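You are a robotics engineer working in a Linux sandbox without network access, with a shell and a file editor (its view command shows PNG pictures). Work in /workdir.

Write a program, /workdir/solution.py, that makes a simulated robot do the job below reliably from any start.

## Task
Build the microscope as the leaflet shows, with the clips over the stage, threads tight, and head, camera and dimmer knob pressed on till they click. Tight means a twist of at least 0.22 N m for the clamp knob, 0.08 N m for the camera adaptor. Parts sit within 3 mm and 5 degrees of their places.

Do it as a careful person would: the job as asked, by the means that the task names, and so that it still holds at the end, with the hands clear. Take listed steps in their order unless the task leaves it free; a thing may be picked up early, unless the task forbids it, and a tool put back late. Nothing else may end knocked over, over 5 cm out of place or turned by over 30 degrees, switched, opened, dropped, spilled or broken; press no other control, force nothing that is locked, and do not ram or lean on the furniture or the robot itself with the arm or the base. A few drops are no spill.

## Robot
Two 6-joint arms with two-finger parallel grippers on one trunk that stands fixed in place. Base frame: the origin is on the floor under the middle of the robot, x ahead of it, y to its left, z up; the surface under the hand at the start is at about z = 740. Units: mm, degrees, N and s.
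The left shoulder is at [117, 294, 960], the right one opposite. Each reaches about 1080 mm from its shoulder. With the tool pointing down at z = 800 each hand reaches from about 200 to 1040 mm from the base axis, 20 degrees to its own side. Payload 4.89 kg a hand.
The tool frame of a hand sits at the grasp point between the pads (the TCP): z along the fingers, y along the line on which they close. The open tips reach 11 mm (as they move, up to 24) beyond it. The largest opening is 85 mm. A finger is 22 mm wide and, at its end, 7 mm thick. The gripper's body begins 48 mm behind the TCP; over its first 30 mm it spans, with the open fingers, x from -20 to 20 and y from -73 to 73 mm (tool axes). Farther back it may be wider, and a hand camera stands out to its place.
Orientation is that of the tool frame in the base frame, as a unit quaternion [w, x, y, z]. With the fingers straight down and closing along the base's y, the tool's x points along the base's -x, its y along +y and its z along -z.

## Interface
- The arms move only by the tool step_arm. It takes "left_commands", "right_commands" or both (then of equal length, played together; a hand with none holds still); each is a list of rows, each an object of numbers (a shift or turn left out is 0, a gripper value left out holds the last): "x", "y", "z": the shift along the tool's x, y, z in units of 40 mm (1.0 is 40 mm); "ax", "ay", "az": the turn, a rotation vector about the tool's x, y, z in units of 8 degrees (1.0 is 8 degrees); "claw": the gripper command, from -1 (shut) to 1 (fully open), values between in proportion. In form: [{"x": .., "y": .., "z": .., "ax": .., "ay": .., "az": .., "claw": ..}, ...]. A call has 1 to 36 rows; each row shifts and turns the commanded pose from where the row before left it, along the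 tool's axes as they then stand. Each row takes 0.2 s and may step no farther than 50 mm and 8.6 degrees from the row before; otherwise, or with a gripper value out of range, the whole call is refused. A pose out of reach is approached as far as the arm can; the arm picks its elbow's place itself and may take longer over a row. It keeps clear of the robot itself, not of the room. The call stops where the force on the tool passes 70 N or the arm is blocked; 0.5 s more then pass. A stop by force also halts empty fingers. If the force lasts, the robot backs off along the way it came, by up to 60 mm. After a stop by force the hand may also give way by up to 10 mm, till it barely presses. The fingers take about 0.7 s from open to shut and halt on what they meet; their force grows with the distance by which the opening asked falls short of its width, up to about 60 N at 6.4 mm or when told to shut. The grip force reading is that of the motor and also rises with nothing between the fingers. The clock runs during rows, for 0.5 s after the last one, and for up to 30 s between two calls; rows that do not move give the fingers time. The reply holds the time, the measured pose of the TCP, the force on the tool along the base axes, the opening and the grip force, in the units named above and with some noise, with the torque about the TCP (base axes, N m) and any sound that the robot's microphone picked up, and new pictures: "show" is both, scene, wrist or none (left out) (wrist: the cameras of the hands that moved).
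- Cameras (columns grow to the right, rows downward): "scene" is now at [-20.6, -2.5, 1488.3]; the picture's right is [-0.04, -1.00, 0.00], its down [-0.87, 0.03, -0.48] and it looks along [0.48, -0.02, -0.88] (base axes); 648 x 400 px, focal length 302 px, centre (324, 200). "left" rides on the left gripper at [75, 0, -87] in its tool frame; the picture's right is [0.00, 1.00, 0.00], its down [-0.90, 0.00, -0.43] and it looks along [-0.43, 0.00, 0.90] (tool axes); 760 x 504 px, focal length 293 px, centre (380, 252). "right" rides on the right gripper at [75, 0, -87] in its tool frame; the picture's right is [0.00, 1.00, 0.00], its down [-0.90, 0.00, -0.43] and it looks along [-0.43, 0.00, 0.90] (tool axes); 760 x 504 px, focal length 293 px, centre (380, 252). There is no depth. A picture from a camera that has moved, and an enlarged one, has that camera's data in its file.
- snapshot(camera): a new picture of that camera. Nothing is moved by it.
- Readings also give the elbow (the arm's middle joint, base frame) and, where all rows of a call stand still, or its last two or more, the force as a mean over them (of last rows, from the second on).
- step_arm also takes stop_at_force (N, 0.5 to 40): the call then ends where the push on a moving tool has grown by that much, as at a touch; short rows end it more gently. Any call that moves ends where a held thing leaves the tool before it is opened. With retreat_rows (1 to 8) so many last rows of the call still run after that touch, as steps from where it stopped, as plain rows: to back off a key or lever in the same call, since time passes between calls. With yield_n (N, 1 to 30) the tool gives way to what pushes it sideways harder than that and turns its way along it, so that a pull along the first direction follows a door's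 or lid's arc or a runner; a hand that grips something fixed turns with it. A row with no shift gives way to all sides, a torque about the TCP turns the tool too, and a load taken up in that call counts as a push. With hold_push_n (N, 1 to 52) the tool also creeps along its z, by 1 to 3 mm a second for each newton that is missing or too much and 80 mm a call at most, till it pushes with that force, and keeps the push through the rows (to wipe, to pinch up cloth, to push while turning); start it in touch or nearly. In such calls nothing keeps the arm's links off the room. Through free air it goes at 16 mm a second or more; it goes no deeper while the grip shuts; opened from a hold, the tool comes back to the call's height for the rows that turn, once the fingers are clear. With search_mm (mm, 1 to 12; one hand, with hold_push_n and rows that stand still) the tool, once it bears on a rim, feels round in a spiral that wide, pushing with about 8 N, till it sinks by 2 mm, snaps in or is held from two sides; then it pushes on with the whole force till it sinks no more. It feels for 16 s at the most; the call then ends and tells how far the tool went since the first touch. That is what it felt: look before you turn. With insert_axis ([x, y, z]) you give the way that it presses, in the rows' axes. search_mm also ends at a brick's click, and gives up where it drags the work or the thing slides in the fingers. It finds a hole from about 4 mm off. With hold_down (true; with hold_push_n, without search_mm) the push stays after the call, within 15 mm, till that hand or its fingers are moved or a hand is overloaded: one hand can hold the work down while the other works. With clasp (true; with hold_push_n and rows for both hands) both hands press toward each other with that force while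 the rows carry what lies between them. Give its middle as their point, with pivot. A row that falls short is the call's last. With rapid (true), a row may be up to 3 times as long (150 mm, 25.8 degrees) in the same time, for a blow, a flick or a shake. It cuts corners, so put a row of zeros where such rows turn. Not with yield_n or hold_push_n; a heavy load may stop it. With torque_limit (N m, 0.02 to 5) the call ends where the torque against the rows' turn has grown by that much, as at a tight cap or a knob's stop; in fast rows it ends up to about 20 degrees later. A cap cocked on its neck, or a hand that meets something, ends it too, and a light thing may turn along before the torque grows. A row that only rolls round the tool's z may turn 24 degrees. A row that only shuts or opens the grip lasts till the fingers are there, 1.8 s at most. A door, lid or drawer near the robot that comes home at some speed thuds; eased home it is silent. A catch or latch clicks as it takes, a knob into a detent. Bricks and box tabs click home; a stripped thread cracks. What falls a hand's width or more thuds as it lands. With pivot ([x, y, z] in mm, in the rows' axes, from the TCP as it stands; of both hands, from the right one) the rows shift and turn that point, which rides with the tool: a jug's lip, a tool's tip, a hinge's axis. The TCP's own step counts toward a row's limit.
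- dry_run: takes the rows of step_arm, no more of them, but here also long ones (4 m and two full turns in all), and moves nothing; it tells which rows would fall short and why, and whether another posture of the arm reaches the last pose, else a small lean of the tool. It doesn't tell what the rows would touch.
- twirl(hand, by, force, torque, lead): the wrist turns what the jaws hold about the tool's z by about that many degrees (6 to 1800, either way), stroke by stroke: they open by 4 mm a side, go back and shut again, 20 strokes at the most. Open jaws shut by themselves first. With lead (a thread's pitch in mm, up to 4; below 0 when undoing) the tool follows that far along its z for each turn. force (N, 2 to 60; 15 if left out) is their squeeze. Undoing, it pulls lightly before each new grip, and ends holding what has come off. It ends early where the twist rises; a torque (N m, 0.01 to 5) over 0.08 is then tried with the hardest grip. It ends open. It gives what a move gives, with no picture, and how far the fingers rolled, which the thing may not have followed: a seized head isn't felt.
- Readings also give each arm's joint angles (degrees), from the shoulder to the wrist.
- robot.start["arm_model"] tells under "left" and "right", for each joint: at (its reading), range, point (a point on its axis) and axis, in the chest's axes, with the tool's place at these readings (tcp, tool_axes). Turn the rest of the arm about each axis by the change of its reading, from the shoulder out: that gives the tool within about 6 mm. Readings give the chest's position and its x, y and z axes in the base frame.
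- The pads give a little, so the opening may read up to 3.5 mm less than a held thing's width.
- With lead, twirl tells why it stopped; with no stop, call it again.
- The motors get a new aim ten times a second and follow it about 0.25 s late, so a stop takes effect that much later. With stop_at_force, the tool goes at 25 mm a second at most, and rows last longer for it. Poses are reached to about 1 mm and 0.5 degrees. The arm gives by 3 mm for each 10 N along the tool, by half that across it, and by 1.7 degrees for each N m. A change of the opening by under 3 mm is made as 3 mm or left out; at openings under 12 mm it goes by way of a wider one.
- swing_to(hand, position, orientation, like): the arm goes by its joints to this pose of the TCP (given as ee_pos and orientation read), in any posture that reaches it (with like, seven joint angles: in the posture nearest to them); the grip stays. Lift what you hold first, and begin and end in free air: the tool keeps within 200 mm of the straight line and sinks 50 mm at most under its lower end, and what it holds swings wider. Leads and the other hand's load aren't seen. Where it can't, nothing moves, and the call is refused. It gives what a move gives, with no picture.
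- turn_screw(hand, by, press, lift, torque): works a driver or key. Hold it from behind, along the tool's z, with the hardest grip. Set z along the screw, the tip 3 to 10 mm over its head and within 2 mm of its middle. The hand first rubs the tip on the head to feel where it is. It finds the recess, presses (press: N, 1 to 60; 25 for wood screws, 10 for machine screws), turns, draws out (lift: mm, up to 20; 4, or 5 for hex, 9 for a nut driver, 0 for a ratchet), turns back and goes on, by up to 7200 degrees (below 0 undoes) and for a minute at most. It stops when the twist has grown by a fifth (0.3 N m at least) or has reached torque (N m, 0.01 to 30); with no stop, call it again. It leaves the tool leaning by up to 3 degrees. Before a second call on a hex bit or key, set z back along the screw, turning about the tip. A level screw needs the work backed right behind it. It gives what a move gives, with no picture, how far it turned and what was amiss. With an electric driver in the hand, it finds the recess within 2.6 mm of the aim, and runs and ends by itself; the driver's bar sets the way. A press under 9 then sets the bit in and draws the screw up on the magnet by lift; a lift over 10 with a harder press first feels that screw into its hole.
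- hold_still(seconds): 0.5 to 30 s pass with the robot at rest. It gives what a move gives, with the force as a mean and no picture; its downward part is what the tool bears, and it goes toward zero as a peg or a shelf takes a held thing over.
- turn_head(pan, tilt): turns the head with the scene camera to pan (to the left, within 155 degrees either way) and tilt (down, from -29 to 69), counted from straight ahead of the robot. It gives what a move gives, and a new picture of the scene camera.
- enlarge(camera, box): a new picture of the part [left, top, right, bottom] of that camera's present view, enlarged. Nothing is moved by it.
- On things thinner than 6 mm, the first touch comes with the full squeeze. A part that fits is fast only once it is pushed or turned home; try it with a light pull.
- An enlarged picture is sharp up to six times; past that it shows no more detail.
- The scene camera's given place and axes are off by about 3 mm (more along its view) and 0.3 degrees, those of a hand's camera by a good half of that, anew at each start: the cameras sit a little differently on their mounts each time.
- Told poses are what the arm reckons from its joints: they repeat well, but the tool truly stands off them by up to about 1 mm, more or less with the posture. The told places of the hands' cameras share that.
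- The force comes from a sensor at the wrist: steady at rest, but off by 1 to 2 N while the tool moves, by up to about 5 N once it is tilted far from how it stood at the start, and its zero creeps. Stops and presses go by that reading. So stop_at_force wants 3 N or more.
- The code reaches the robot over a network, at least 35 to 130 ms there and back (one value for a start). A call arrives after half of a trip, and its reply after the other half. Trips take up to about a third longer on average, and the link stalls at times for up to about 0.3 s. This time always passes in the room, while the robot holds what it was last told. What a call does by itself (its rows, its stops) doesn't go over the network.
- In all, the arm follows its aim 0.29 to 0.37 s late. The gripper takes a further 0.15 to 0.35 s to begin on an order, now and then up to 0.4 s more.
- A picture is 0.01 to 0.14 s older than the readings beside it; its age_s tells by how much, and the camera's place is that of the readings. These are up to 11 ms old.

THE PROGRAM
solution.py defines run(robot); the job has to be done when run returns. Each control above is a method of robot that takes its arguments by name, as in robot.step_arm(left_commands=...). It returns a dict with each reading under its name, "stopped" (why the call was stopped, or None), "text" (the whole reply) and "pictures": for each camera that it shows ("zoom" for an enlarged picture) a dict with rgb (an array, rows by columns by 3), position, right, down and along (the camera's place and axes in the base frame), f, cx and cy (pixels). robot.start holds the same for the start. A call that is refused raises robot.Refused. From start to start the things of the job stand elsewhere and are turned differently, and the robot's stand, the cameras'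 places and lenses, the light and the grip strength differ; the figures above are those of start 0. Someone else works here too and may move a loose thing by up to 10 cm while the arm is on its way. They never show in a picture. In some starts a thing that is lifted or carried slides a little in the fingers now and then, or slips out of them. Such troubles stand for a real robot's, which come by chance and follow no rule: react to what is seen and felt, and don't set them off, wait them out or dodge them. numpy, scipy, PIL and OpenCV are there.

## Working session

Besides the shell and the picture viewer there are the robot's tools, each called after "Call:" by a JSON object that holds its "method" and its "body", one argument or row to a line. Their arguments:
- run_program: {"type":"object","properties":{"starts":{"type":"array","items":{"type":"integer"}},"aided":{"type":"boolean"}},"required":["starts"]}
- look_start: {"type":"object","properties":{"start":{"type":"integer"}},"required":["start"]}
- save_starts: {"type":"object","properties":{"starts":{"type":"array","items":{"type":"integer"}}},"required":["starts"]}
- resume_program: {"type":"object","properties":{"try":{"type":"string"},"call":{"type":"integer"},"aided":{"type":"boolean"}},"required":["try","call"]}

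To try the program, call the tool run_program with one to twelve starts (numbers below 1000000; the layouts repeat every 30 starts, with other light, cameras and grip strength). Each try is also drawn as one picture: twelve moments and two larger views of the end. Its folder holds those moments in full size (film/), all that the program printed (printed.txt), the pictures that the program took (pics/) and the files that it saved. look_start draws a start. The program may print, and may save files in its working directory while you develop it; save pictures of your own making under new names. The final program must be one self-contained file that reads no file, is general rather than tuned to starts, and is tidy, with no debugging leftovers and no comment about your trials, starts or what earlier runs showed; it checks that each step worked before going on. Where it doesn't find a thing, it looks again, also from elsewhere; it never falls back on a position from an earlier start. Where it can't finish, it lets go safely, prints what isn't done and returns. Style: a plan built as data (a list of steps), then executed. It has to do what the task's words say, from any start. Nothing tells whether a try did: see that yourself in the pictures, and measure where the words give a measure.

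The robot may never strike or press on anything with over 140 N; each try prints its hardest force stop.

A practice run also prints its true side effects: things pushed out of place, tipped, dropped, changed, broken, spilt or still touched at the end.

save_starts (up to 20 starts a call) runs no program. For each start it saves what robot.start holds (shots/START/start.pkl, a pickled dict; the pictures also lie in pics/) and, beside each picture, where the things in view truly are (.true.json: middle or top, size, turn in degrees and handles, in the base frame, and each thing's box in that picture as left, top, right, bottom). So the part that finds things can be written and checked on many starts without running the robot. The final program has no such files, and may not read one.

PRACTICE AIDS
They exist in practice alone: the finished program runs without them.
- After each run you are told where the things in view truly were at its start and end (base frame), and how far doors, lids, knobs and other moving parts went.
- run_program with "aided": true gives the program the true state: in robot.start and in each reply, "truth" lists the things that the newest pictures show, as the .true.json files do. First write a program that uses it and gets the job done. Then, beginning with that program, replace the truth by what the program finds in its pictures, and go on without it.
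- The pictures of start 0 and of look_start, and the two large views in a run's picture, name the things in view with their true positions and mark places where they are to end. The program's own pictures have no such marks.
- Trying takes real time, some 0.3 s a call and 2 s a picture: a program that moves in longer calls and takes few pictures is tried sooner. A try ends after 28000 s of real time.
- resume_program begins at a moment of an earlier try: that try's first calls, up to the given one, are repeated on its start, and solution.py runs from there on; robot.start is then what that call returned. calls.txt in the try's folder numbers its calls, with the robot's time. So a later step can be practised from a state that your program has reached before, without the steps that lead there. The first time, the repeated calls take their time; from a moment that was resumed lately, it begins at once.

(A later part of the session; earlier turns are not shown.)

```bash
cd /workdir && cat src/i_grasp.py src/c_kit.py; cat dev/hooks.py; cat dev/z24.py; cat tmp/z2.py
```

```text
# ---------------------------------------------------------------------------
# Choosing how to take a part, so that it can also be put where it belongs
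# ---------------------------------------------------------------------------

ALL_ROUND = tuple(range(0, 180, 15))


@dataclass(eq=False)
class Hold:
    """Two opposite lines on a part that the pads may close on; they run along the z of the frame at."""
    width: float
    low: float
    high: float
    across: tuple = ALL_ROUND       # headings of the closing line
    at: np.ndarray = field(default_factory=shift)
    soft: bool = False              # it gives in the grip, so it is taken gently and in the middle of the pads
    cost: float = 0.0

    @property
    def closed(self):
        return self.width - (6.0 if self.soft else 8.0)

    def fits(self, opening, force):
        """Whether the fingers have stopped where this hold would stop them, and press on something."""
        return force > 1.0 and max(self.width - (10.0 if self.soft else 4.0), 0.5) < opening < self.width + 2.0

    def opened(self, more):
        return float(np.clip(self.width + more, 12, WIDEST))


HOLDS = {
    "dimmer knob": [Hold(20, 0.5, 14.3)],
    "stage plate": [Hold(56, 1, 11.3)],
    "stage clip": [Hold(14.4, 26.3, 35.3), Hold(14, 14.5, 22.5, cost=1),
                   Hold(1.2, -4.3, 4.3, (90,), shift(28, 0, 23.7) @ SIDEWAYS, cost=2)],
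    "long spacer": [Hold(34, 4, 38, (0, 90))],
    "ring light": [Hold(22, 1, 11, (90,), shift(52)), Hold(34, 2, 26, (90,), shift(COLUMN), cost=4),
                   Hold(34, 13, 26, (0,), shift(COLUMN), cost=6), Hold(10.4, 1, 11, (0,), shift(-23.5), cost=7)],
    "short spacer": [Hold(34, 2, 14, (0, 90))],
    "focus arm": [Hold(28, 2, 18, (90,), shift(52)), Hold(54.4, 2.5, 17.5, (90,), cost=3),
                  Hold(34, 21, 34, (0,), shift(COLUMN), cost=6), Hold(6.9, 2.5, 18, (0,), shift(-23.75), cost=8)],
    "column washer": [Hold(31.8, 0.6, 7.4), Hold(8, -15, 15, (90,), shift(z=4) @ SIDEWAYS, cost=15)],
    "clamp knob": [Hold(34.2, 2, 19.4)],
    "zoom body": [Hold(54, 45.5, 70.5, (0,)), Hold(40, 14, 41, (0, 90), cost=5),
                  Hold(65, 48, 68, (90,), shift(0, -5.5), cost=8)],
    "head": [Hold(40, 12, 38, (90,), shift(20)), Hold(74.5, 12, 38, (0,), shift(3.4), cost=1),
             *(Hold(30, 20, 48, (90,), shift(-16, 0, 25) @ turn(X, side), cost=6) for side in (90, -90))],
    "camera adaptor": [Hold(28, 2, 23.5)],
    "camera": [Hold(36, 6, 34.6)],
    "eye tube": [Hold(28, 17, 37.4)],
    "eyepiece": [Hold(26, 16, 36)],
    "eye cup": [Hold(35, 8.1, 17.4, soft=True)],
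}
STEEPEST = 62.0         # the most that the fingers may slant from straight down
BACK = 45.0             # how far behind its grasp the hand waits
WIDE, NARROW = 14, 6    # by how much the fingers open beyond a part's width


@cache
def bites(hold, slant):
    """Tool poses at one slant, the closing line along y, at which the pads cover enough of the hold; their costs."""
    reach = tip_reach(hold.width)
    aside = np.arange(-9, 12.1, 1.5) * np.sign(slant) if slant % 180 else [0.0]
    tips = np.array([(x, 0, z) for x in aside for z in np.arange(hold.low - 12, hold.high + 9, 1.0 + abs(slant) / 90)])
    poses = np.array([pointing(0, slant, tip) @ shift(z=-reach) for tip in tips])
    on_pad = apply(np.linalg.inv(poses), np.linspace(hold.low, hold.high, 40)[:, None] * Z) - (0, 0, reach)
    depth = np.minimum.reduce([11 - np.abs(on_pad[..., 0]), -on_pad[..., 2], 36 + on_pad[..., 2]])
    covered = np.clip(depth / 2.5, 0, 1).mean(1) * (hold.high - hold.low)
    off_centre = np.abs(on_pad[..., 0].mean(1)) * (0.5 if hold.soft else 0.02)
    costs = hold.cost + 36 / np.clip(covered, 0.1, 16) + 0.03 * covered + off_centre
    return poses[covered > 3], costs[covered > 3]


def finger_ends(opening):
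    return np.array([(x, side * (opening / 2 + y), tip_reach(opening) - back) for side in (1, -1) for y in (0, 6.4)
                     for x, back in ((-11, 2), (-8, 0), (0, 0), (8, 0), (11, 2))])


def slant_of(poses):
    return np.degrees(np.arccos(np.clip(-poses[..., 2, 2], -1, 1)))


def slant_cost(slant):
    return slant / 25 + (slant / 45) ** 2


def nearness(room, least, worth, far=12.0):
    return np.where(room < least, np.inf, worth / np.clip(room, 0.5, far) - worth / far)


@dataclass
class Move:
    """How an arm is to take a part (grasp: the tool in the part's frame) and where it is to put it."""
    arm: Arm
    hold: Hold
    grasp: np.ndarray
    opening: float
    start: np.ndarray
    goal: np.ndarray
    cost: float


class Planner:
    """Finds the cheapest way to take a part from one of some starts and put it at one of some goals."""

    def __init__(self, bench, part, starts, goals, rise, steepest=STEEPEST):
        self.arms, self.shape, self.rise, self.steepest = bench.arms, part.shape, rise, min(steepest + 3, STEEPEST)
        self.starts, self.goals, self.mishaps = np.asarray(starts), np.asarray(goals), bench.mishaps
        others = bench.others(part)
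        self.floor = [body for body in others if body.shape.materials[0] in (MAT, TABLE)]
        self.things = [*without(others, self.floor), *bench.stand]

    def _ways(self, hold, slant):
        """The sides from which a hold may be taken at this slant, and the least that each costs."""
        level = heading(self.starts[0, 2, :3]) * (hold.across == ALL_ROUND)     # one closing line is to be level
        ways = np.array([hold.at @ turn(Z, level + across + side) for across in hold.across for side in (-90, 90)])
        at_start, at_goal = (slant_of(T @ ways @ pointing(0, slant)) for T in (self.starts[0], self.goals[0]))
        fine = (at_start <= STEEPEST) & (at_goal <= self.steepest)
        return ways[fine], (slant_cost(at_start) + slant_cost(at_goal))[fine]

    def _grasps(self, hold, slant, ways):
        """For each way, the two best bites going by the fingers alone."""
        poses, costs = bites(hold, slant)
        grasps = ways[:, None] @ poses
        costs = np.tile(costs, (len(ways), 1))
        ends = apply(grasps.reshape(-1, 4, 4), finger_ends(hold.opened(NARROW)))
        for places in (self.starts, self.goals):
            room = np.max([clearance(apply(T, ends), 0.0, self.floor + self.things, 12.0)
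                           for T in places[::1 + len(places) // 5]], 0)
            costs += nearness(room, 0.7, 4.0).reshape(costs.shape)
        live = np.isfinite(costs)
        if live.any():
            room = clearance_at(np.linalg.inv(grasps[live]), self.shape.skin, 0.0, hand_parts(hold.width + 8)[:2], 4.0)
            costs[live] += nearness(room, 0.7, 5.0, 3.5)
        rows, best = np.arange(len(ways))[:, None], np.argsort(costs, axis=1)[:, :2]
        live = np.isfinite(costs[rows, best])
        return grasps[rows, best][live], bites(hold, slant)[1][best][live]

    def _hand_costs(self, stops, opening):
        """What the nearness of things costs at each row of stops (the first is the deepest)."""
        costs = np.zeros(len(stops[0]))
        for poses, bodies, least, worth in [(stops[0], self.floor, 0.7, 4.0), (stops[0], self.things, 1.0, 5.0),
                                            *((poses, self.things, 1.0, 2.0) for poses in stops[1:])]:
            live = np.flatnonzero(np.isfinite(costs))
            if len(live):
                costs[live] += nearness(hand_room(poses[live], opening, bodies, far=12.0), least, worth)
        return costs

    def _arm_costs(self, arm, stops, costs):
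        costs = costs + slant_cost(slant_of(stops[0])) + 0.002 * np.maximum(-arm.sign * stops[0][:, 1, 3] + 100, 0)
        for T in (T for unlucky, T in self.mishaps if unlucky is arm):
            costs += 3.0 * (np.linalg.norm(stops[0][:, :3] - T[:3], axis=1) < (0.4, 0.4, 0.4, 25)).all(1)
        for poses in (stops[0], stops[-1], stops[0] @ shift(z=-BACK - 15)):
            live = np.flatnonzero(np.isfinite(costs))
            if len(live):
                costs[live] += nearness(arm.elbow_room(poses[live], self.things + self.floor, alone=True), 4, 6.0, 35)
        return costs

    def _end(self, places, grasps, openings, rise):
        """Costs (arm, place, grasp) of having the hand there, and the opening that suits each."""
        poses = (places[:, None] @ grasps).reshape(-1, 4, 4)
        rounded = poses.reshape(-1, 16).round(3) + 0.0
        _, firsts, copies = np.unique(rounded, axis=0, return_index=True, return_inverse=True)
        poses, copies = poses[firsts], copies.reshape(len(places), -1)
        stops = [poses, poses @ shift(z=-18), poses @ shift(z=-BACK), shift(z=rise / 2) @ poses, shift(z=rise) @ poses]
        choices = np.array([self._hand_costs(stops, opening) + k for k, opening in enumerate(openings)])
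        costs = np.array([self._arm_costs(arm, stops, choices.min(0)) for arm in self.arms])
        return costs[:, copies], np.array(openings)[choices.argmin(0)][copies]

    def _try(self, hold, slant, ways):
        grasps, own = self._grasps(hold, slant, ways)
        if not len(grasps):
            return None
        room = clearance_at(np.linalg.inv(grasps), self.shape.skin, 0.0, hand_parts(hold.width + 8), 4.0)
        own = own + nearness(room, 0.7, 5.0, 3.5)
        picks, openings = self._end(self.starts, grasps, [hold.opened(WIDE), hold.opened(NARROW)], 30)
        live = np.flatnonzero(np.isfinite(picks.min((0, 1)) + own))
        if not len(live):
            return None
        grasps, picks, openings = grasps[live], picks[..., live] + own[live], openings[:, live]
        puts = self._end(self.goals, grasps, [hold.opened(NARROW)], self.rise)[0]
        totals = picks.min(1)[:, None] + puts
        for k, arm in enumerate(self.arms):
            totals[k] += 0.3 * arm.parked + 0.3 * np.linalg.norm(
                (self.goals[:, None] @ grasps)[..., :2, 0]
                - (self.starts[picks[k].argmin(0)] @ grasps)[:, :2, 0], axis=-1)
        k, goal, grasp = np.unravel_index(np.argmin(totals), totals.shape)
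        start = picks[k, :, grasp].argmin()
        return Move(self.arms[k], hold, grasps[grasp], openings[start, grasp], self.starts[start], self.goals[goal],
                    totals[k, goal, grasp])

    def best(self):
        """The best Move, or None."""
        options = []
        for hold, slant in itertools.product(HOLDS[self.shape.name], range(-165, 181, 15)):
            ways, costs = self._ways(hold, slant)
            if len(ways) and len(bites(hold, slant)[1]):
                options.append((costs.min() + bites(hold, slant)[1].min(), hold, slant, ways))
        best = None
        for bound, *option in sorted(options, key=lambda option: option[0]):
            if best is not None and bound > best.cost - 0.7:
                break
            move = self._try(*option)
            if move is not None and move.cost < (math.inf if best is None else best.cost):
                best = move
        return best


# ---------------------------------------------------------------------------
# The kit. Each part stands on z = 0 as it does in the finished microscope;
# x runs from the stage to the column, y to the left.
# ---------------------------------------------------------------------------

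SIDEWAYS = turn(X, 90)      # takes a solid's z to -y
DECK = 22.0                 # the top of the base plate
COLUMN = 95.0               # from the optical axis to the column
CLIP_HOLES = ((25.0, 50.0), (25.0, -50.0))
DIMMER_PIN = (-55.0, -50.0)
TUBE_HOLES = ((-16.0, 34.0), (-16.0, -34.0))
PHOTO_PORT = 21.7           # from the optical axis to the head's threaded stud


def sleeve(height, material, x=0.0):
    return block((34, 34), 0, height, material, 2.5, 2, shift(x), hole=22.6, chamfer=1.2)


def rack(name, size, height, radius, depth):
    return Shape(name, [block(size, 0, height, GREY, 3, 1),
                        *(bore(radius, height - depth, height, BLACK, shift(0, y), 0.6) for y in (30, -30))],
                 180, tips=False)


def make_kit():
    shapes = [
        Shape("base", [
            block((210, 150), 0, DECK, WHITE, 6.5, 0, shift(25)),
            block((22, 22), DECK - 1, DECK + 120, STEEL, 1, 1, shift(COLUMN)),
            disc(4, DECK + 119, DECK + 140, STEEL, 0.8, shift(COLUMN)),
            disc(3, DECK - 1, DECK + 10, STEEL, 0.6, shift(*DIMMER_PIN)),
            bore(28.5, DECK - 3, DECK, WHITE),
            *(bore(3.2, DECK - 15, DECK, BLACK, shift(*hole)) for hole in CLIP_HOLES)], spacing=3, tips=False),
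        Shape("dimmer knob", [lathe(
            (0, 10, BLACK), (3.1, 10), (3.1, 0), (9.5, 0), (10, 0.5), (10, 14.3), (9.3, 15),
            (8.1, 15, YELLOW), (0, 15))], 0),
        Shape("stage plate", [disc(28, 0, 12, BLACK, 0.7)], 0, flips=True),
        Shape("stage clip", [
            lathe((0, 0, STEEL), (2.1, 0), (3, 0.9), (3, 14), (6.5, 14), (7, 14.5), (7, 26.2), (7.2, 26.3),
                  (7.2, 35.3), (6.4, 36), (0, 36)),
            block((36, 8.6), 23.1, 24.3, STEEL, at=shift(22))], spacing=1.5),
        Shape("long spacer", [sleeve(40, BLACK)], 90, flips=True),
        Shape("ring light", [
            lathe((18.3, 0, WHITE), (28.7, 0), (28.7, 3.8, BLACK), (28.7, 11.2), (27.9, 12), (19.1, 12),
                  (18.3, 11.2)),
            block((56, 22), 0, 12, BLACK, 1, 1, shift(52)), sleeve(28, BLACK, COLUMN)]),
        Shape("short spacer", [sleeve(16, BLUE)], 90, flips=True),
        Shape("focus arm", [
            block((54.4, 54.4), 0, 20, WHITE, 5.5, 2.5, hole=40.6, chamfer=1.2),
            block((58, 28), 0, 20, WHITE, 2, 2, shift(52.5)), sleeve(36, WHITE, COLUMN),
            *(disc(12.2, 16, 28, BLACK, 1, shift(COLUMN, 0, 18) @ turn(X, side)) for side in (90, -90))]),
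        Shape("column washer", [lathe(
            (5.4, 0, BRASS), (15.3, 0), (15.9, 0.6), (15.9, 7.4), (15.3, 8), (5.4, 8), (4.4, 7), (4.4, 1))],
              0, flips=True),
        Shape("clamp knob", [lathe(
            (0, 15, RED), (4.25, 15), (4.25, 1.2), (5.4, 0), (16.6, 0), (17.15, 0.5), (17.15, 19.5), (16.6, 20),
            (0, 20))], 0),
        Shape("zoom body", [
            disc(17, 0, 12, STEEL, 1), block((40, 40), 11.8, 43, BLACK, 2, 1.5),
            block((54, 54), 42, 74, WHITE, 5, 3.5, hole=30.6, floor=61), disc(13, 60, 61.4, GLASS),
            disc(12.3, 26, 38, ORANGE, 1, shift(0, 0, 58) @ SIDEWAYS)]),
        Shape("head", [
            block((30, 30), 0, 11, STEEL, 2, 1), block((44, 40), 10, 40, WHITE, 4, 2, shift(18.7)),
            block((36.4, 105), 10, 40, WHITE, 5, 2, shift(-15.8)),
            disc(5.9, 39.5, 48.5, STEEL, 0.8, shift(PHOTO_PORT)),
            *(bore(11.25, 22, 40, WHITE, shift(*hole), 0.8, GLASS) for hole in TUBE_HOLES)]),
        Shape("camera adaptor", [lathe(
            (0, 12, STEEL), (6, 12), (6, 0.8), (6.8, 0), (13.5, 0), (14, 0.5), (14, 23.5), (13.5, 24),
            (8, 24, BLACK), (8, 33), (7, 34), (5, 34, GLASS), (0, 34))], 0),
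        Shape("camera", [lathe(
            (0, 12, BLUE), (8.25, 12), (8.25, 0), (17.3, 0), (18, 0.7), (18, 24, BLACK), (18, 29, BLUE),
            (18, 34.6), (16.5, 36.1), (12, 36.1, BLACK), (0, 36.1))], 0),
        Shape("eye tube", [lathe(
            (0, 0, STEEL), (10, 0), (11, 1), (11, 16), (13.3, 16), (14, 16.7), (14, 20, BLACK),
            (14, 29.5, STEEL), (14, 37.4), (13.4, 38), (10.3, 38), (9.3, 37), (9.3, 22.5),
            (8, 22.5, GLASS), (0, 22.5))], 0),
        Shape("eyepiece", [lathe(
            (0, 0, STEEL), (8, 0), (9, 1), (9, 15, BLACK), (12, 15), (13, 16), (13, 19, WHITE),
            (13, 21, BLACK), (13, 36.1), (12, 37.1), (9, 37.1, GLASS), (0, 37.1))], 0),
        Shape("eye cup", [lathe(
            (13.35, 0, GREY), (16.4, 0), (16.4, 8), (17.5, 8.1), (17.5, 17.4), (16.9, 18), (12.5, 18), (10.5, 16),
            (10.5, 8.7), (13.35, 8.7))], 0),
        rack("clip rack", (26, 90), 16, 3.35, 15),
        rack("tube rack", (35, 101), 6, 11.5, 4),
        rack("eyepiece rack", (31, 101), 6, 9.5, 4),
        Shape("head rack", [block((48, 48), 0, 14, GREY, 3, 1, hole=31, floor=3)], 90, tips=False),
        Shape("scrap tray", [Solid([(-36.5, 0, RED), (7, 0), (7, 20), (4.5, 20), (4.5, 2), (-36.5, 2)], (41.5, 36.5))],
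              180, spacing=3, tips=False),
        Shape("mat", [block((550, 630), 0, 10, MAT, 2)], 180, spacing=12),
        Shape("table", [block((830, 1360), -30, 0, TABLE)], spacing=40),
        Shape("unseen parts", [block((830, 1360), 0, 90, OTHER)], spacing=200),
        Shape("wall", [block((2000, 200), 0, 700, OTHER, at=shift(y=100))], spacing=400),
        Shape("leaflet", [block((305, 430), -4, 0, OTHER, at=turn(Y, -58) @ shift(152.5)),
                          block((70, 430), 0, 110, OTHER, at=shift(125)),
                          block((260, 432), 0, 3, OTHER, at=shift(128))], spacing=12),
    ]
    return {shape.name: shape for shape in shapes}


KIT = make_kit()
import pickle,time,os,json,traceback,re
np.set_printoptions(precision=2,suppress=True,linewidth=200)
_K=int(os.getcwd().split('start')[-1]);_CFG=json.load(open('/workdir/tmp/cfg.json'));_LOG=open('log.txt','w');_N=[0,0];_T0=time.time();_TR=[]
def _f(w): return f'{w:.2f}' if isinstance(w,(float,np.floating)) else '('+' '.join(map(_f,w))+')' if isinstance(w,tuple) else str(w)
def _log(*w): print(*map(_f,w),file=_LOG,flush=True)
_call=Rig.call
def call(self,control,**a):
    _N[0]+=1;r=_call(self,control,**a)
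    if control not in('enlarge','turn_head'):
        opts={k:v for k,v in a.items() if not k.endswith('commands') and k!='insert_axis'}
        open('texts.txt','a').write(f'#{_N[0]} {control} {opts}\n{r["text"]}\n')
        extra=[l for l in r['text'].split('\n') if l.strip() and not re.match(r'(t|left_[\w ]*|right_[\w ]*|chest [\w ]*|head pan, tilt):',l)]
        extra=[l for l in extra if not re.match(r'(Executed|Played) \d+ (of \d+ )?rows?\.$',l)]
        extra=[l for l in extra if not re.search('joints allow|changed by as much|stops so far',l)]
        if extra: _log('   #',_N[0],control,*opts.values(),'|',' / '.join(extra)[:520])
    return r
Rig.call=call
def _overlay(view,bodies):
    im=(255*(view.rgb/255.)**.75).astype('u1')
    for b,c in zip(bodies,[(255,0,255)]+[(0,255,0)]*60):
        t=Trace(b,view,[s for s in bodies if s is not b],1,250)
        if t.count:
            for p in view.project(apply(b.T,t.local))[0]: cv2.circle(im,(int(p[0]*16),int(p[1]*16)),20,c,-1,cv2.LINE_AA,4)
    return im
def _state(self):
    return dict(furniture=[(b.shape.name,b.T) for b in self.furniture],loose=[(b.shape.name,b.T) for b in self.loose],built={k:(b.shape.name,b.T) for k,b in self.built.items()},
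      mounts=[(c.mount,c.tint,c.seat) for c in(self.head,self.arms[0].camera,self.arms[1].camera)],aims=[a.aim for a in self.arms],todo=[s.name for s in self.todo],call=_N[0],
      loads=[a.load and (a.load.shape.name,a.load.T) for a in self.arms],state={k:x for k,x in self.state.items() if k not in('pictures','text','truth')})
def note(self,*words,views=(),bodies=(),move=None,prior=None):
    if move is not None:
        m=move;words+=(m.arm.side,'w',m.hold.width,'open',m.opening,'cost',m.cost,'slants',slant_of(np.array([m.start@m.grasp,m.goal@m.grasp])).round(),'tip',apply(m.grasp,[0,0,tip_reach(m.hold.width)]).round(1),'cam',round(heading((m.goal@m.grasp)[:3,0])),'to',m.goal[:3,3].round(),round(angle(m.goal[:3,2],Z)))
    if words[0]=='inspect': words+=(bodies[0].middle.round(1),round(angle(bodies[0].T[:3,2],Z),1))
    if words[0] in('load','check','hover','inspect') and len(bodies):
        c=[t for t in self.state.get('truth') or [] if t['name']==bodies[0].shape.name and 'centre' in t];mid=sum(bodies[0].bounds)/2
        if c: t=min(c,key=lambda t:np.linalg.norm(mid-t['centre']));words+=('ERR',(mid-t['centre']).round(1),'tilt',round(angle(bodies[0].T[:3,2],Z)),t.get('tilt'),*(['yaw',round(wrap(heading(bodies[0].T[:3,0])-t.get('yaw',t.get('turn',0))-90,bodies[0].shape.symmetry),1)] if bodies[0].shape.symmetry and bodies[0].T[2,2]>.9 else []),*(['PRIOR',(sum(prior.bounds)/2-t['centre']).round(1)] if prior else []))
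    if len(views):
        _N[1]+=1;words+=(f'[{_N[1]}]',)
        for i,v in enumerate(views):
            im=_overlay(v,list(bodies));cv2.putText(im,f'{_N[1]} {words[0]} {self.todo[0].name if self.todo else ""}',(5,28),0,.9,(255,255,0),2);cv2.imwrite(f'n{_N[1]:03d}_{i}.jpg',im[:,:,::-1])
        pickle.dump(dict(words=words,truth=self.state.get('truth'),prior=prior and prior.T,job=_state(self),bodies=[(b.shape.name,b.T) for b in bodies],views=[dict(cam=v.camera.name,png=cv2.imencode('.png',v.rgb)[1],told=v.told,f=v.f,centre=v.centre,screens=[(s.shape.name,s.T) for s in v.screens if s.shape.name!='link']) for v in views]),open(f'n{_N[1]:03d}.pkl','wb'))
    _log(f' {self.state["t"]:.0f}s',*words)
    if words[0]=='TROUBLE':
        if not isinstance(words[1],Trouble): _log(''.join(traceback.format_exception(words[1])))
        _TR.append(1);pickle.dump(_state(self),open(f't{len(_TR):02d}.pkl','wb'))
        if len(_TR)>_CFG.get('troubles',10): raise _Enough
Job.note=note
def _restore(job,S):
    B=lambda x:Body(KIT[x[0]],x[1].copy())
    job.furniture=[B(x) for x in S['furniture']];job.loose=[B(x) for x in S['loose']];job.built={k:B(x) for k,x in S['built'].items()}
    for c,(m,t,s) in zip((job.head,job.arms[0].camera,job.arms[1].camera),S['mounts']): c.mount,c.tint,c.seat=m,t,s
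    job.todo=[s for s in PLAN if s.name in S['todo']]
_do=Job.do
class _Enough(BaseException): pass
def do(self,step,part=None):
    if part is not None: _log('== redo',step.name);return _do(self,step,part)
    i=PLAN.index(step);pickle.dump(_state(self),open(f's{i:02d}.pkl','wb'))
    if i>=_CFG.get('stop',99): raise _Enough
    if _CFG.get('bail') and self.state['t']>_CFG['bail']: raise _Enough
    _log(f'== {i} {step.name} call {_N[0]} t {self.state["t"]:.0f} real {time.time()-_T0:.0f}');return _do(self,step)
Job.do=do
_ts=Bench.take_stock
def take_stock(self,names,views=(),spurned=()):
    _TR.append(1) if len(names)<20 else 0
    if len(_TR)>_CFG.get('troubles',10): raise _Enough
    _ts(self,names,views,spurned);_log(' stock',len(self.loose),'of',len(names),f't {self.state["t"]:.0f}',[(p.shape.name,*map(int,p.middle),round(angle(p.T[:3,2],Z))) for p in self.loose if p.T[2,2]<.97],[b.shape.name for b in self.furniture[4:]])
Bench.take_stock=take_stock
_prepare=Job.prepare
def prepare(self):
    path=f'/workdir/tmp/ready{_K}.pkl'
    if _CFG.get('resume'):
        S=pickle.load(open(_CFG['resume'],'rb'));S=S.get('job',S);_restore(self,S);self.state.update(self.robot.real_start);_N[0]=S['call']
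        for a,aim in zip(self.arms,S['aims']): a.aim=aim
    elif _CFG.get('cached') and os.path.exists(path):
        for arm in self.arms: arm.slide(moved(arm.aim,max(0.,1150-arm.aim[2,3])*Z),200)
        self.clear_the_view();_restore(self,pickle.load(open(path,'rb')));self.face(self.middle)
    else:
        _prepare(self);pickle.dump(_state(self),open(path,'wb'))
    if 'only' in _CFG: self.todo=[PLAN[i] for i in _CFG['only']]
Job.prepare=prepare
_sight=Job.sight;_J=dict(_CFG.get('jolt',{}))
def sight(self,arm,part,point):
    if _J.get(str(_K))==PLAN.index(self.todo[0]):
        _J.clear();M=moved(turned(np.eye(4),turn(Z,12),self.base.middle),(50,-40,0));_log('JOLT')
        for b in self.built.values(): b.T=M@b.T
    return _sight(self,arm,part,point)
Job.sight=sight
_review=Job.review;_W=dict(_CFG.get('twist',{}))
def review(self):
    w=_W.get(str(_K))
    if w and len(PLAN)-len(self.todo)==w[0]:
        _W.clear();step=PLAN[w[1]];true=step.seat;part=self.built.pop(step.name);self.loose.append(part);_log('TWIST')
        step.seat=true@turn(Z,w[2]);self.part=part;self.move=None
        try: self.swivel(step)
        except Trouble as e: _log('twist failed',e)
        step.seat=true;self.loose.remove(part);self.built[step.name]=part;part.T=self.seat(step);self.falls.append(self.base.middle)
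    return _review(self)
Job.review=review
_plan=Scheme.plan_move;_C=dict(_CFG.get('cramp',{}));_CN=[0]
def plan_move(self,step,part):
    if _C.get(str(_K))==PLAN.index(step) and _CN[0]<2: _CN[0]+=1;raise Cramped('test')
    return _plan(self,step,part)
Scheme.plan_move=plan_move
_bring=Job.bring;_L={i:u for i,u in _CFG.get('lay',{}).get(str(_K),[])}
def bring(self,step,height=None):
    u=_L.pop(PLAN.index(step),None)
    if u is None: return _bring(self,step,height)
    part=self.part;m=Planner(self,part,[part.T],self.stations(part,align(unit(u),Z),self.free_spots(part),2.),HOVER).best();_log('LAY',u,m and m.cost)
    if m is None: return
    self.take(m);m.arm.slide(moved(m.arm.aim,30*Z),40);self.put_down(m.goal)
Job.bring=bring
_insert=Job.insert;_P={i:u for i,u in _CFG.get('perch',{}).get(str(_K),[])}
def insert(self,step,spin):
    u=_P.pop(PLAN.index(step),None)
    if u is None: return _insert(self,step,spin)
    arm=self.move.arm;goal=shift(*u)@self.seat(step)@spin@inverse(arm.load.T);_log('PERCH',u)
    self.carry(shift(z=45)@goal);arm.slide(goal,20,stop_at_force=4);raise Dropped('test')
Job.insert=insert
_run=run
def run(robot):
    if not _CFG.get('resume'): pickle.dump({k:v for k,v in robot.start.items() if k!='truth'},open('start.pkl','wb'))
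    if _CFG.get('resume'):
        class R:
            start=pickle.load(open(os.path.dirname(_CFG['resume'])+'/start.pkl','rb'));real_start=robot.start;Refused=robot.Refused
            def __getattr__(s,k): return getattr(robot,k)
        r=R()
    else: r=robot
    try: _run(r)
    except _Enough: pass
    except Exception: _log(traceback.format_exc());print(traceback.format_exc()[-300:])
exec(open('/workdir/dev/st.py').read())
from PIL import Image
def pic(run,n,kind='zoom'):
    d=json.load(open(f'/workdir/runs/{run}/pics/{n:03d}_{kind}.json'));d['rgb']=np.array(Image.open(f'/workdir/runs/{run}/pics/{n:03d}_{kind}.png').convert('RGB'));return d
def world24():
    job=Job(_R(pickle.load(open('/workdir/shots/24/start.pkl','rb'))))
    S=pickle.load(open('/workdir/runs/024_start72/s10.pkl','rb'));M=shift(0,50,0)
    B=lambda x:Body(KIT[x[0]],M@x[1])
    job.furniture=[B(x) for x in S['furniture']];job.built={k:B(x) for k,x in S['built'].items()};job.todo=PLAN[10:]
    for a in job.arms:
        a.aim=a.parking;q=a.joints(a.parking[None])[0];j=a.read('joint angles');j[a.chain.moving]=q
        job.state[f'{a.side}_joint angles']=j;job.state[f'{a.side}_ee_pos']=a.parking[:3,3];job.state[f'{a.side}_orientation']=np.roll(Rotation.from_matrix(a.parking[:3,:3]).as_quat(),1)
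    return job
if __name__=='__main__':
    job=world24();arm=job.arms[1]
    views=[View(pic('025_start24',n),arm.camera,hand_parts(47,camera_pose(pic('025_start24',n))@inverse(arm.camera.seat))) for n in (649,651,653)]
    part=Body(KIT['zoom body'],shift(258,-324,740));job.loose=[part]
    print(job.recognise(part,views),part.middle,part.T);pickle.dump(part.T,open('tmp/z24.pkl','wb'))
    sheet([overlay(v,[part]) for v in views],'tmp/a.png',3,.6)
    t=time.time()
    try: m=job.plan_move(PLAN[10],part);print(m.arm.side,m.hold.width,m.cost,slant_of(m.start@m.grasp))
    except Trouble as e: print(e)
    print(time.time()-t);print(arm.chain.points,arm.chain.limits)
    for yaw in range(0,360,45):
      print(yaw,[ (int(arm.elbow_room(T[None],job.furniture,alone=True)[0]),int(arm.joints(T[None])[0][2])) for lean in (-45,-30,-15,0,15,30,45) for T in [pointing(yaw,lean,part.middle)]])
__name__='x';exec(open('/workdir/dev/z24.py').read())
job=world24();part=Body(KIT['zoom body'],pickle.load(open('tmp/z24.pkl','rb')));job.loose=[part];arm=job.arms[0]
for yaw in range(0,360,45):
    print(yaw,[ int(arm.elbow_room(T[None],job.furniture,alone=True)[0]) for lean in (-45,-30,-15,0,15,30,45) for T in [pointing(yaw,lean,part.middle)]])
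why_room(arm,pointing(0,0,part.middle+20*Z));why_room(arm,pointing(-90,0,part.middle+20*Z));why_room(arm,pointing(-90,-30,part.middle+20*Z))
P=Planner(job,part,[part.T],[part.T],30)
for hold in HOLDS['zoom body']:
  for slant in range(-165,181,15):
    ways,_=P._ways(hold,slant)
    if not len(ways) or not len(bites(hold,slant)[1]): continue
    g,own=P._grasps(hold,slant,ways)
    if not len(g): print(hold.width,slant,'no grasps');continue
    picks,_=P._end(P.starts,g,[hold.opened(WIDE),hold.opened(NARROW)],30)
    poses=part.T@g
    print(hold.width,slant,slant_of(poses).round(),'hand',P._hand_costs([poses],hold.opened(NARROW)),'L',picks[0,0],'R',picks[1,0])
```

```bash
cd /workdir && cat src/b_shape.py | sed -n 170,346p; cat dev/st.py; cat dev/ed.py; cat dev/sum.sh dev/lg.sh; head -c 1500 shots/24/pics/*scene*.true.json 2>/dev/null | head -60
```

```text
        self.radius = float(np.linalg.norm(self.edges - self.middle, axis=1).max())
        self.corners = self.edges[ConvexHull(self.edges).vertices]
        skin = np.concatenate([self.edges[self.creases], self.edges, self.points])
        self.skin = skin[thin_out(skin, max(4.0, 1.3 * spacing))]
        feet = np.concatenate([self.corners, self.edges[self.creases]])
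        self.feet = feet[thin_out(feet, 2 + self.radius / 6)].astype(np.float32)

    def _exposed(self, points, normals):
        depth = 0.1 + 2 * max(solid.step for solid in self.solids)
        return (np.abs(self.distance(points)) < depth) & (self.distance(points + 3 * depth * normals) > 0)

    def distance(self, points):
        """Signed distance from the surface, in the shape's own frame."""
        points = np.asarray(points, np.float32) / self.scale
        d = self.solids[0].distance(points)
        for solid in self.solids[1:]:
            d = np.maximum(d, -solid.distance(points)) if solid.cut else np.minimum(d, solid.distance(points))
        return d

    def squashed(self, factor):
        """The shape with the edges that it shows when it is pressed together along y."""
        shape = copy.copy(self)
        shape.scale = np.array([1, factor, 1], np.float32)
        shape.edges, shape.ways = self.edges * shape.scale, self.ways * shape.scale
        return shape

    @cached_property
    def walls(self):
        """For each solid, the planes of its hull."""
        return [ConvexHull(hull, qhull_options="QJ").equations for _, hull in self.hulls]

    @cached_property
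    def balance(self):
        """Its centre of mass."""
        points = np.random.default_rng(0).uniform(self.low, self.high, (30000, 3))
        return points[self.distance(points) < 0].mean(0) * ((1, 0, 1) if self.symmetry == 360 else (0, 0, 1))

    @cached_property
    def rests(self):
        """Turns in which the shape comes to lie when it is dropped on a level surface."""
        rng, corners = np.random.default_rng(0), (self.corners - self.balance).astype(np.float32)
        downs = unit(rng.normal(size=(100, 3)))
        for wobble in np.geomspace(0.25, 0.004, 30):
            tries = unit(downs[:, None] + wobble * rng.normal(size=(100, 8, 3)) * (np.arange(8) > 0)[:, None])
            downs = tries[np.arange(100), (tries.astype(np.float32) @ corners.T).max(2).argmin(1)]
        return np.array([align(down, -Z) for down in downs])

    @property
    def stands(self):
        """Whether it can be stood upright on a level surface."""
        sole = self.corners[self.corners[:, 2] < self.low[2] + 0.3, :2] - self.balance[:2]
        return bool(ConvexHull(sole).equations[:, 2].max() < -4)

    def rests_near(self, T):
        """The few different rests that are the least tilted from T, each turned as T is."""
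        rests = np.concatenate([np.eye(4)[None][:self.stands], self.rests])
        ups = rests[:, 2, :3]
        if self.symmetry == 0:
            ups = np.outer(np.hypot(ups[:, 0], ups[:, 1]), bearing(heading(T[2, :3]))) + ups * Z
        chosen = []
        for up in ups[np.argsort(-ups @ T[2, :3])]:
            if ((ups @ up > 0.995).sum() >= 5 or up[2] == 1) and all(angle(up, other) > 40 for other in chosen):
                chosen.append(up)
        return [align(T[:3, :3] @ up, Z) @ pose(T[:3, :3]) for up in chosen[:3]]

    def copies(self, T, step=15):
        """The poses that can't be told from T."""
        return np.array([T @ turn(Z, spin) for spin in range(0, 360, self.symmetry or step)])

    def apart(self, A, B):
        """Distance and angle between two of its poses."""
        distance = float(np.linalg.norm(apply(A, self.middle) - apply(B, self.middle)))
        if self.symmetry == 0:
            return distance, angle(A[:3, 2], B[:3, 2])
        return distance, min(gap(A, T)[1] for T in self.copies(B))

    def hides(self, points, eye):
        """Which points the shape hides from the eye; both are given in its own frame."""
        toward = unit(eye - points)
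        along = np.einsum("ij,ij->i", self.middle - points, toward)
        half = self.radius ** 2 - ((self.middle - points) ** 2).sum(1) + along ** 2
        half = np.sqrt(np.maximum(half, 0))
        at = np.maximum(along - half, 0.2)
        end = np.minimum(along + half, np.linalg.norm(eye - points, axis=1) - LENS_ROOM)
        hidden = np.zeros(len(points), bool)
        live = np.flatnonzero(at < end)
        while len(live):
            steps = at[live, None] + np.arange(6) * (0.25 + 0.06 * np.minimum(at[live, None], 20))
            d = self.distance(points[live, None] + steps[..., None] * toward[live, None])
            hidden[live] = d.min(1) < -0.02
            at[live] = steps[:, -1] + np.maximum(d[:, -1], 0.4)
            live = live[~hidden[live] & (at[live] < end[live])]
        return hidden

    def outline(self, eye, most, rng, wanted=True):
        """Indices of up to most of the wanted edge samples that show from the eye, evenly spread."""
        toward = unit(eye - self.edges)
        facing = (self.before * toward).sum(1) * (self.after * toward).sum(1)
        length = np.linalg.norm(np.cross(self.ways, toward), axis=1) * (self.creases | (facing < 0)) * wanted
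        if not length.any():
            return np.zeros(0, int)
        chosen = np.unique(spread(length, 4 * most, rng))
        lifted = self.edges[chosen] + 0.15 * unit(self.before[chosen] + self.after[chosen])
        chosen = chosen[~self.hides(lifted, eye)]
        return chosen[spread(np.ones(len(chosen)), most, rng)] if len(chosen) > most else chosen


def spread(weights, count, rng):
    """count indices, each as often as its weight asks."""
    total = np.cumsum(weights)
    return np.searchsorted(total, (np.arange(count) + rng.uniform(0.1, 0.9, count)) * total[-1] / count)


@dataclass(eq=False)
class Body:
    """A shape at a pose."""
    shape: Shape
    T: np.ndarray

    @property
    def middle(self):
        return apply(self.T, self.shape.middle)

    @property
    def skin(self):
        return apply(self.T, self.shape.skin)

    @property
    def bounds(self):
        corners = apply(self.T, self.shape.corners)
        return corners.min(0), corners.max(0)

    def distance(self, points):
        return self.shape.distance(apply(inverse(self.T), points))

    def hides(self, points, eye):
        back = inverse(self.T)
        return self.shape.hides(apply(back, points), apply(back, eye))

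    def near(self, other, margin=0.0):
        return np.linalg.norm(self.middle - other.middle) < self.shape.radius + other.shape.radius + margin

    def encloses(self, points):
        """Which points lie in a part or in one of its holes; furniture encloses nothing."""
        local = apply(inverse(self.T), points)
        inside = np.any([(local @ walls[:, :3].T + walls[:, 3]).max(-1) < 0 for walls in self.shape.walls], 0)
        return inside & (self.shape.tips and self.shape.spacing <= 3)

    def overlaps(self, other):
        """Whether the two take the same room."""
        if max(self.shape.spacing, other.shape.spacing) > 3 or not self.near(other):
            return False
        small, large = sorted((self, other), key=lambda body: body.shape.radius)
        return (large.distance(small.skin) < 0.5).mean() > 0.35


def clearance(points, radii, bodies, far=30.0):
    """For each set of balls (sets x balls x 3), its distance from the bodies, up to far."""
    least = np.full(len(points), far)
    radii = np.broadcast_to(radii, points.shape[1])
    reach = far + radii.max()
    low, high = points.min(1) - reach, points.max(1) + reach
    for body in bodies:
        lowest, highest = body.bounds
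        sets = np.flatnonzero(((low < highest) & (high > lowest)).all(1))
        if len(sets):
            off = np.abs(points[sets] - (lowest + highest) / 2) - (highest - lowest) / 2
            i, j = np.nonzero(np.maximum(np.maximum(off[..., 0], off[..., 1]), off[..., 2]) - radii
                              < least[sets, None])
            np.minimum.at(least, sets[i], body.distance(points[sets[i], j]) - radii[j])
    return least


def clearance_at(poses, points, radii, bodies, far):
    """The clearance of one set of balls at each of many poses."""
    batches = np.array_split(poses.astype(np.float32), 1 + len(poses) * len(points) // 150_000)
    return np.concatenate([clearance(apply(batch, points), radii, bodies, far) for batch in batches if len(batch)])
exec(open('/workdir/dev/lib.py').read())
class _R:
    def __init__(s,start): s.start=start
def restore(run,name):
    k=int(run.split('start')[1]);S=pickle.load(open(f'/workdir/runs/{run}/{name}.pkl','rb'));P=S
    if 'job' in S: S=S['job']
    job=Job(_R(pickle.load(open(f'/workdir/shots/{k%30}/start.pkl' if not os.path.exists(f'/workdir/runs/{run}/start.pkl') else f'/workdir/runs/{run}/start.pkl','rb'))))
    B=lambda x:Body(KIT[x[0]],x[1].copy())
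    job.furniture=[B(x) for x in S['furniture']];job.loose=[B(x) for x in S['loose']];job.built={k:B(x) for k,x in S['built'].items()}
    cams={c.name:c for c in (job.head,job.arms[0].camera,job.arms[1].camera)}
    for c,(m,t,s) in zip(cams.values(),S['mounts']): c.mount,c.tint,c.seat=m,t,s
    job.todo=[s for s in PLAN if s.name in S['todo']];job.state.update(S['state'])
    for a,aim,l in zip(job.arms,S['aims'],S['loads']): a.aim=aim;a.load=l and B(l)
    job.views=[]
    shapes={s.name:s for s in (FINGER,INNER_LINK,OUTER_LINK,PALM)}
    for v in P.get('views',[]):
        w=View.__new__(View);w.rgb=cv2.imdecode(v['png'],1);w.camera=cams[v['cam']];w.told=v['told'];w.f=v['f'];w.centre=v['centre'];w.size=np.array(w.rgb.shape[1::-1]);w.screens=[Body(shapes[n],T) for n,T in v['screens']]
        job.views.append(w)
    job.noted=[B(x) for x in P.get('bodies',[])];job.words=P.get('words')
    return job
def why_room(arm,T,opening=None):
    job=arm.rig;poses=T[None];q,ok=arm.chain.solve(poses);balls=arm.chain.balls(q);mv=arm.chain.ball_joints>0;other=arm.other.bodies()
    print('q',q[0].round(),ok,'links/things',clearance(balls[:,mv],arm.chain.ball_radii[mv]+10,job.bodies,35),'links/other',clearance(balls[:,mv],arm.chain.ball_radii[mv]+10,other,35),'hand/other',clearance(apply(poses,HAND_BALLS[:,:3]),HAND_BALLS[:,3]+10,other,35),'self',arm.chain.self_clearance(balls,poses)-15,'hand',hand_room(poses,arm.opening if opening is None else opening,[*job.bodies,*job.stand],arm.load))
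def sub(f,a,b):
    f='/workdir/'+f;s=open(f).read();assert s.count(a)==1,(f,a,s.count(a));open(f,'w').write(s.replace(a,b))
def cut(f,a,z,b):
    """replace from the start of a up to the start of z"""
    f='/workdir/'+f;s=open(f).read();assert s.count(a)==1,(f,a,s.count(a));i=s.index(a);k=s.index(z,i+1) if z else len(s);open(f,'w').write(s[:i]+b+s[k:])
#!/bin/bash
# dev/sum.sh NNN
for d in $(ls -d /workdir/runs/$1_start* | sort -t t -k3 -n); do echo "=== $(basename $d) $(grep '^== ' $d/log.txt | tail -n1) | $(tail -n1 $d/log.txt) | $(cat $d/printed.txt | tr '\n' ' ' | cut -c1-200)"; awk '/^== /{s=$2} /TROUBLE|stock|JOLT|LAY|prepare|microscope|Error|heard: (thud|crack)|thud/{print "  [" s "]" $0}' $d/log.txt | cut -c1-${W:-150}; done
#!/bin/bash
# dev/lg.sh RUN [from [to]]
sed -E 's/stopped in row ([0-9]+) \([a-z]+ hand\): the force on the tool changed by as much as was asked[^|]*\|.*(heard: .*)?/touch@\1/; s/(left|right) joints allow a turn about the tool.s z of: \[[^]]*\]( \/ )?//; s/  +/ /g' runs/$1/log.txt | grep -v '^ *\(File\|~\|\^\|Traceback\|self\.\|try\|job\.\|raise\)' | cut -c1-${W:-260} | sed -n "${2:-1},${3:-\$}p"
{"time_s": 0.0, "things": [{"name": "stage plate", "centre": [252.0, 165.0, 756.0], "size": [56.0, 56.0, 12.0], "yaw": -88.0, "tilt": 0, "foot_top_z": [750.0, 762.0], "box": [243, 243, 267, 267]}, {"name": "stage clip", "centre": [328.0, 293.0, 756.0], "size": [14.0, 47.0, 36.0], "yaw": -44.0, "tilt": 90, "foot_top_z": [747.0, 764.0], "box": [195, 219, 214, 236]}, {"name": "stage clip", "centre": [308.0, 240.0, 756.0], "size": [14.0, 47.0, 36.0], "yaw": 33.0, "tilt": 90, "foot_top_z": [747.0, 764.0], "box": [216, 224, 231, 241]}, {"name": "long spacer", "centre": [267.0, -92.0, 770.0], "size": [34.0, 34.0, 40.0], "yaw": -69.0, "tilt": 0, "foot_top_z":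 [750.0, 790.0], "box": [352, 235, 371, 258]}, {"name": "short spacer", "centre": [441.0, -94.0, 758.0], "size": [34.0, 34.0, 16.0], "yaw": 9.0, "tilt": 0, "foot_top_z": [750.0, 766.0], "box": [350, 180, 365, 195]}, {"name": "ring light", "centre": [467.0, 230.0, 764.0], "size": [58.0, 141.0, 28.0], "yaw": -90.0, "tilt": 0, "foot_top_z": [750.0, 778.0], "box": [226, 155, 248, 204]}, {"name": "focus arm", "centre": [458.0, 336.0, 768.0], "size": [56.0, 139.0, 36.0], "yaw": -84.0, "tilt": 0, "foot_top_z": [750.0, 786.0], "box": [185, 156, 212, 207]}, {"name": "column washer", "centre": [447.0, 145.0, 754.0], "size": [32.0, 32.0, 8.0], "yaw": 115.0, "tilt": 0, "foot_top_z": [750.0, 758.0], "box": [263, 181, 276, 193]}, {"name": "zoom body", "centre": [258.0, -324.0, 765.0], "size": [65.0, 54.0, 74.0], "yaw": -81.0, "tilt": 66, "foot
```

```bash
cd /workdir && cat src/d_arm.py; ls runs/025_start24 | head; ls runs | tail -20
```

```text
# ---------------------------------------------------------------------------
# The gripper, in its tool frame
# ---------------------------------------------------------------------------

WIDEST = 85.0
LENS = frame((-0.4304, 0, 0.9026), (-0.9026, 0, -0.4304), (75, 0, -87))
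FINGER = Shape("finger", [block((22, 37.5), -6.4, 0, OTHER, 4, at=shift(z=-18.75) @ SIDEWAYS),
                          block((15, 7), -44, -5.5, OTHER, at=shift(y=9.6)),
                          block((30, 31), -58, -42, OTHER, 1, at=shift(y=17))], spacing=3)
INNER_LINK = Shape("inner link", [block((39, 13), -3, 60, OTHER)], spacing=6)
OUTER_LINK = Shape("outer link", [block((30, 16), -7, 60, OTHER)], spacing=6)
PALM = Shape("palm", [block((40, 54), -80, -48, OTHER, 2), block((62, 90), -104, -72, OTHER, 20),
                      disc(39, -145, -95, OTHER), block((28, 42), -126, -77, OTHER, 2, at=shift(-44)),
                      block((32, 32), -30, -4, OTHER, 2, at=LENS),
                      block((14, 20), 0, 50, OTHER, at=frame((0.9, 0, 0.43), Y, (35, 0, -126)))], spacing=8)
STAND = Shape("stand", [block((330, 1100), -223, -163, OTHER), block((200, 200), -163, 640, OTHER, at=shift(-150))],
              spacing=50)
HAND_BALLS = np.array([(0, 0, -105, 50), (0, 35, -50, 40), (0, -35, -50, 40), (0, 0, 0, 45), (78, 0, -98, 26)], float)


def tip_reach(opening):
    """How far beyond the TCP the finger tips are."""
    return math.sqrt(57.5 ** 2 - (opening / 2 - 5.7) ** 2) - 33.0


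def hand_parts(opening, tool=np.eye(4)):
    half, tip = opening / 2, tip_reach(opening)
    swing = math.radians(40) - math.asin((half - 5.7) / 57.5)
    knuckle = np.array([0, 30.6 + 37 * math.cos(swing - 0.2), -83.5 + 37 * math.sin(swing - 0.2)])
    root = np.array([0, 13.2, -77.5])
    side = [(FINGER, shift(0, half, tip)),
            (INNER_LINK, frame((0, half + 7.5, tip - 44.5) - root, Y, root)),
            (OUTER_LINK, frame((0, half + 25.5, tip - 51) - knuckle, Y, knuckle))]
    return [Body(shape, tool @ mirror @ T) for shape, T in side for mirror in (np.eye(4), turn(Z, 180))] + [
        Body(PALM, tool)]


@cache
def hand_skin(opening):
    """Points on the gripper, and how far clear of things each is to stay."""
    parts = hand_parts(opening)
    return (np.concatenate([part.skin for part in parts]),
            np.concatenate([np.full(len(part.shape.skin), 0.0 if part.shape is FINGER else 3.0) for part in parts]))


# ---------------------------------------------------------------------------
# An arm's joints and links
# ---------------------------------------------------------------------------

class Chain:
    """The six joints of an arm, from the robot's own account of them."""
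    FOLDED = 146.0      # the elbow's angle beyond which the arm comes too near itself

    def __init__(self, model, chest):
        self.moving = [i for i, axis in enumerate(model["axis"]) if any(axis)]
        self.rest, self.limits = (np.array(model[key], float)[self.moving] for key in ("at", "range"))
        self.limits[2, 1] = self.FOLDED
        self.limits[4] = 20, 160
        self.points = p = apply(chest, np.array(model["point"])[self.moving])
        self.axes = unit(np.array(model["axis"])[self.moving] @ chest[:3, :3].T)
        self.tool = chest @ frame(model["tool_axes"][2], model["tool_axes"][1], model["tcp"])
        inward, down = unit(p[1] - p[0]), self.tool[:3, 2]
        elbow = p[2] + ((p[1] - p[2]) @ inward) * inward
        wrist = p[5] - 100 * down
        links = [(0, p[0] - 165 * Z, p[0] + 65 * Z, 62), (0, p[0], p[1] + 70 * inward, 62),
                 (1, p[1], elbow, 56), (1, p[2] - 55 * inward, elbow + 70 * inward, 62),
                 (2, p[2], p[3], 42), (2, p[3] - 62 * inward, p[3] + 70 * inward, 42),
                 (3, p[4] - 55 * unit(wrist - p[4]), wrist, 42), (4, wrist - 55 * down, p[5], 42)]
        self.links = [(joint, Shape("link", [disc(r, 0, np.linalg.norm(end - start), OTHER, 8)], spacing=25),
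                       moved(align(Z, end - start), start)) for joint, start, end, r in links]
        balls = []
        for joint, start, end, r in links:
            inset = 0.5 * r * unit(end - start)
            count = math.ceil(np.linalg.norm(end - start) / r) + 1
            balls += [(joint, *centre, r + 3) for centre in np.linspace(start + inset, end - inset, count)]
        balls = np.array(balls)
        self.ball_joints, self.ball_centres, self.ball_radii = balls[:, 0].astype(int), balls[:, 1:4], balls[:, 4]
        self.berths = np.array([10, 10, 35, 25, 12])[self.ball_joints]      # what each link keeps from things

    def frames(self, q):
        """For each set of joint angles, how each link has moved from the rest posture."""
        F = np.zeros((len(q), 6, 4, 4))
        turns = Rotation.from_rotvec(((q - self.rest)[..., None] * self.axes).reshape(-1, 3), degrees=True)
        F[..., :3, :3] = turns.as_matrix().reshape(-1, 6, 3, 3)
        F[..., :3, 3] = self.points - (F[..., :3, :3] @ self.points[..., None])[..., 0]
        F[..., 3, 3] = 1
        for k in range(1, 6):
            F[:, k] = F[:, k - 1] @ F[:, k]
        return F

    def forward(self, q):
        return self.frames(q)[:, 5] @ self.tool

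    def _guess(self, poses):
        q = np.tile([self.rest[0], 10.0, 110.0, 120.0, 90.0, 0.0], (len(poses), 1))
        now, wanted = (apply(T, [[0, 0, -240]])[:, 0] - self.points[0] for T in (self.forward(q), poses))
        swing = np.degrees(np.arctan2(wanted[:, 1], wanted[:, 0]) - np.arctan2(now[:, 1], now[:, 0]))
        q[:, 0] += wrap(swing) * self.axes[0, 2]
        R = self.forward(q)[:, :3, :3].transpose(0, 2, 1) @ poses[:, :3, :3]
        roll = np.degrees(np.arctan2(R[:, 1, 0] - R[:, 0, 1], R[:, 0, 0] + R[:, 1, 1]))
        q[:, 5] = roll * np.sign(self.axes[5] @ self.tool[:3, 2])
        return q

    def solve(self, poses, spare=3.0):
        """Joint angles (elbow up, wrist down) for tool poses, and whether they are within limits."""
        q = self._guess(poses)
        for _ in range(14):
            F = self.frames(q)
            T = F[:, 5] @ self.tool
            miss = np.concatenate([poses[:, :3, 3] - T[:, :3, 3], 300 * np.radians(
                rotvec(poses[:, :3, :3] @ T[:, :3, :3].transpose(0, 2, 1)))], 1)
            if np.abs(miss).max() < 0.01:
                break
            axes = (F[..., :3, :3] @ self.axes[..., None])[..., 0]
            points = (F[..., :3, :3] @ self.points[..., None])[..., 0] + F[..., :3, 3]
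            J = np.concatenate([np.cross(axes, T[:, None, :3, 3] - points), 300 * axes], 2)
            step = np.degrees(np.linalg.solve(J @ J.transpose(0, 2, 1) + 20 * np.eye(6), J @ miss[..., None]))[..., 0]
            q = q + step * np.minimum(1, 25 / (np.abs(step).max(1, keepdims=True) + 1e-9))
        q[:, 5] = wrap(q[:, 5])
        within = ((q > self.limits[:, 0] + spare) & (q < self.limits[:, 1] - spare)).all(1)
        return q, within & (np.abs(miss).max(1) < 0.5)

    def balls(self, q):
        F = self.frames(q)[:, self.ball_joints]
        return (F[..., :3, :3] @ self.ball_centres[..., None])[..., 0] + F[..., :3, 3]

    def self_clearance(self, balls, poses):
        """How far the wrist and the gripper are from the arm's own shoulder, upper arm and forearm."""
        hand = apply(poses, HAND_BALLS[:, :3])
        joints = self.ball_joints

        def least(centres, radii, others):
            apart = np.linalg.norm(centres[:, :, None] - balls[:, None, others], axis=3)
            return (apart - radii[:, None] - self.ball_radii[others]).min((1, 2))

        return np.minimum(least(hand, HAND_BALLS[:, 3], joints <= 2),
                          least(balls[:, joints >= 3], self.ball_radii[joints >= 3], joints <= 1))

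    def bodies(self, q):
        F = self.frames(q[None])[0]
        return [Body(shape, F[joint] @ T) for joint, shape, T in self.links]
calls.txt
film
film.png
pics
printed.txt
solution.py
020_start78
021_start70
021_start71
021_start73
021_start75
021_start76
021_start79
022_start71
023_start71
024_start61
024_start62
024_start64
024_start66
024_start72
024_start74
025_start20
025_start21
025_start22
025_start23
025_start24
```

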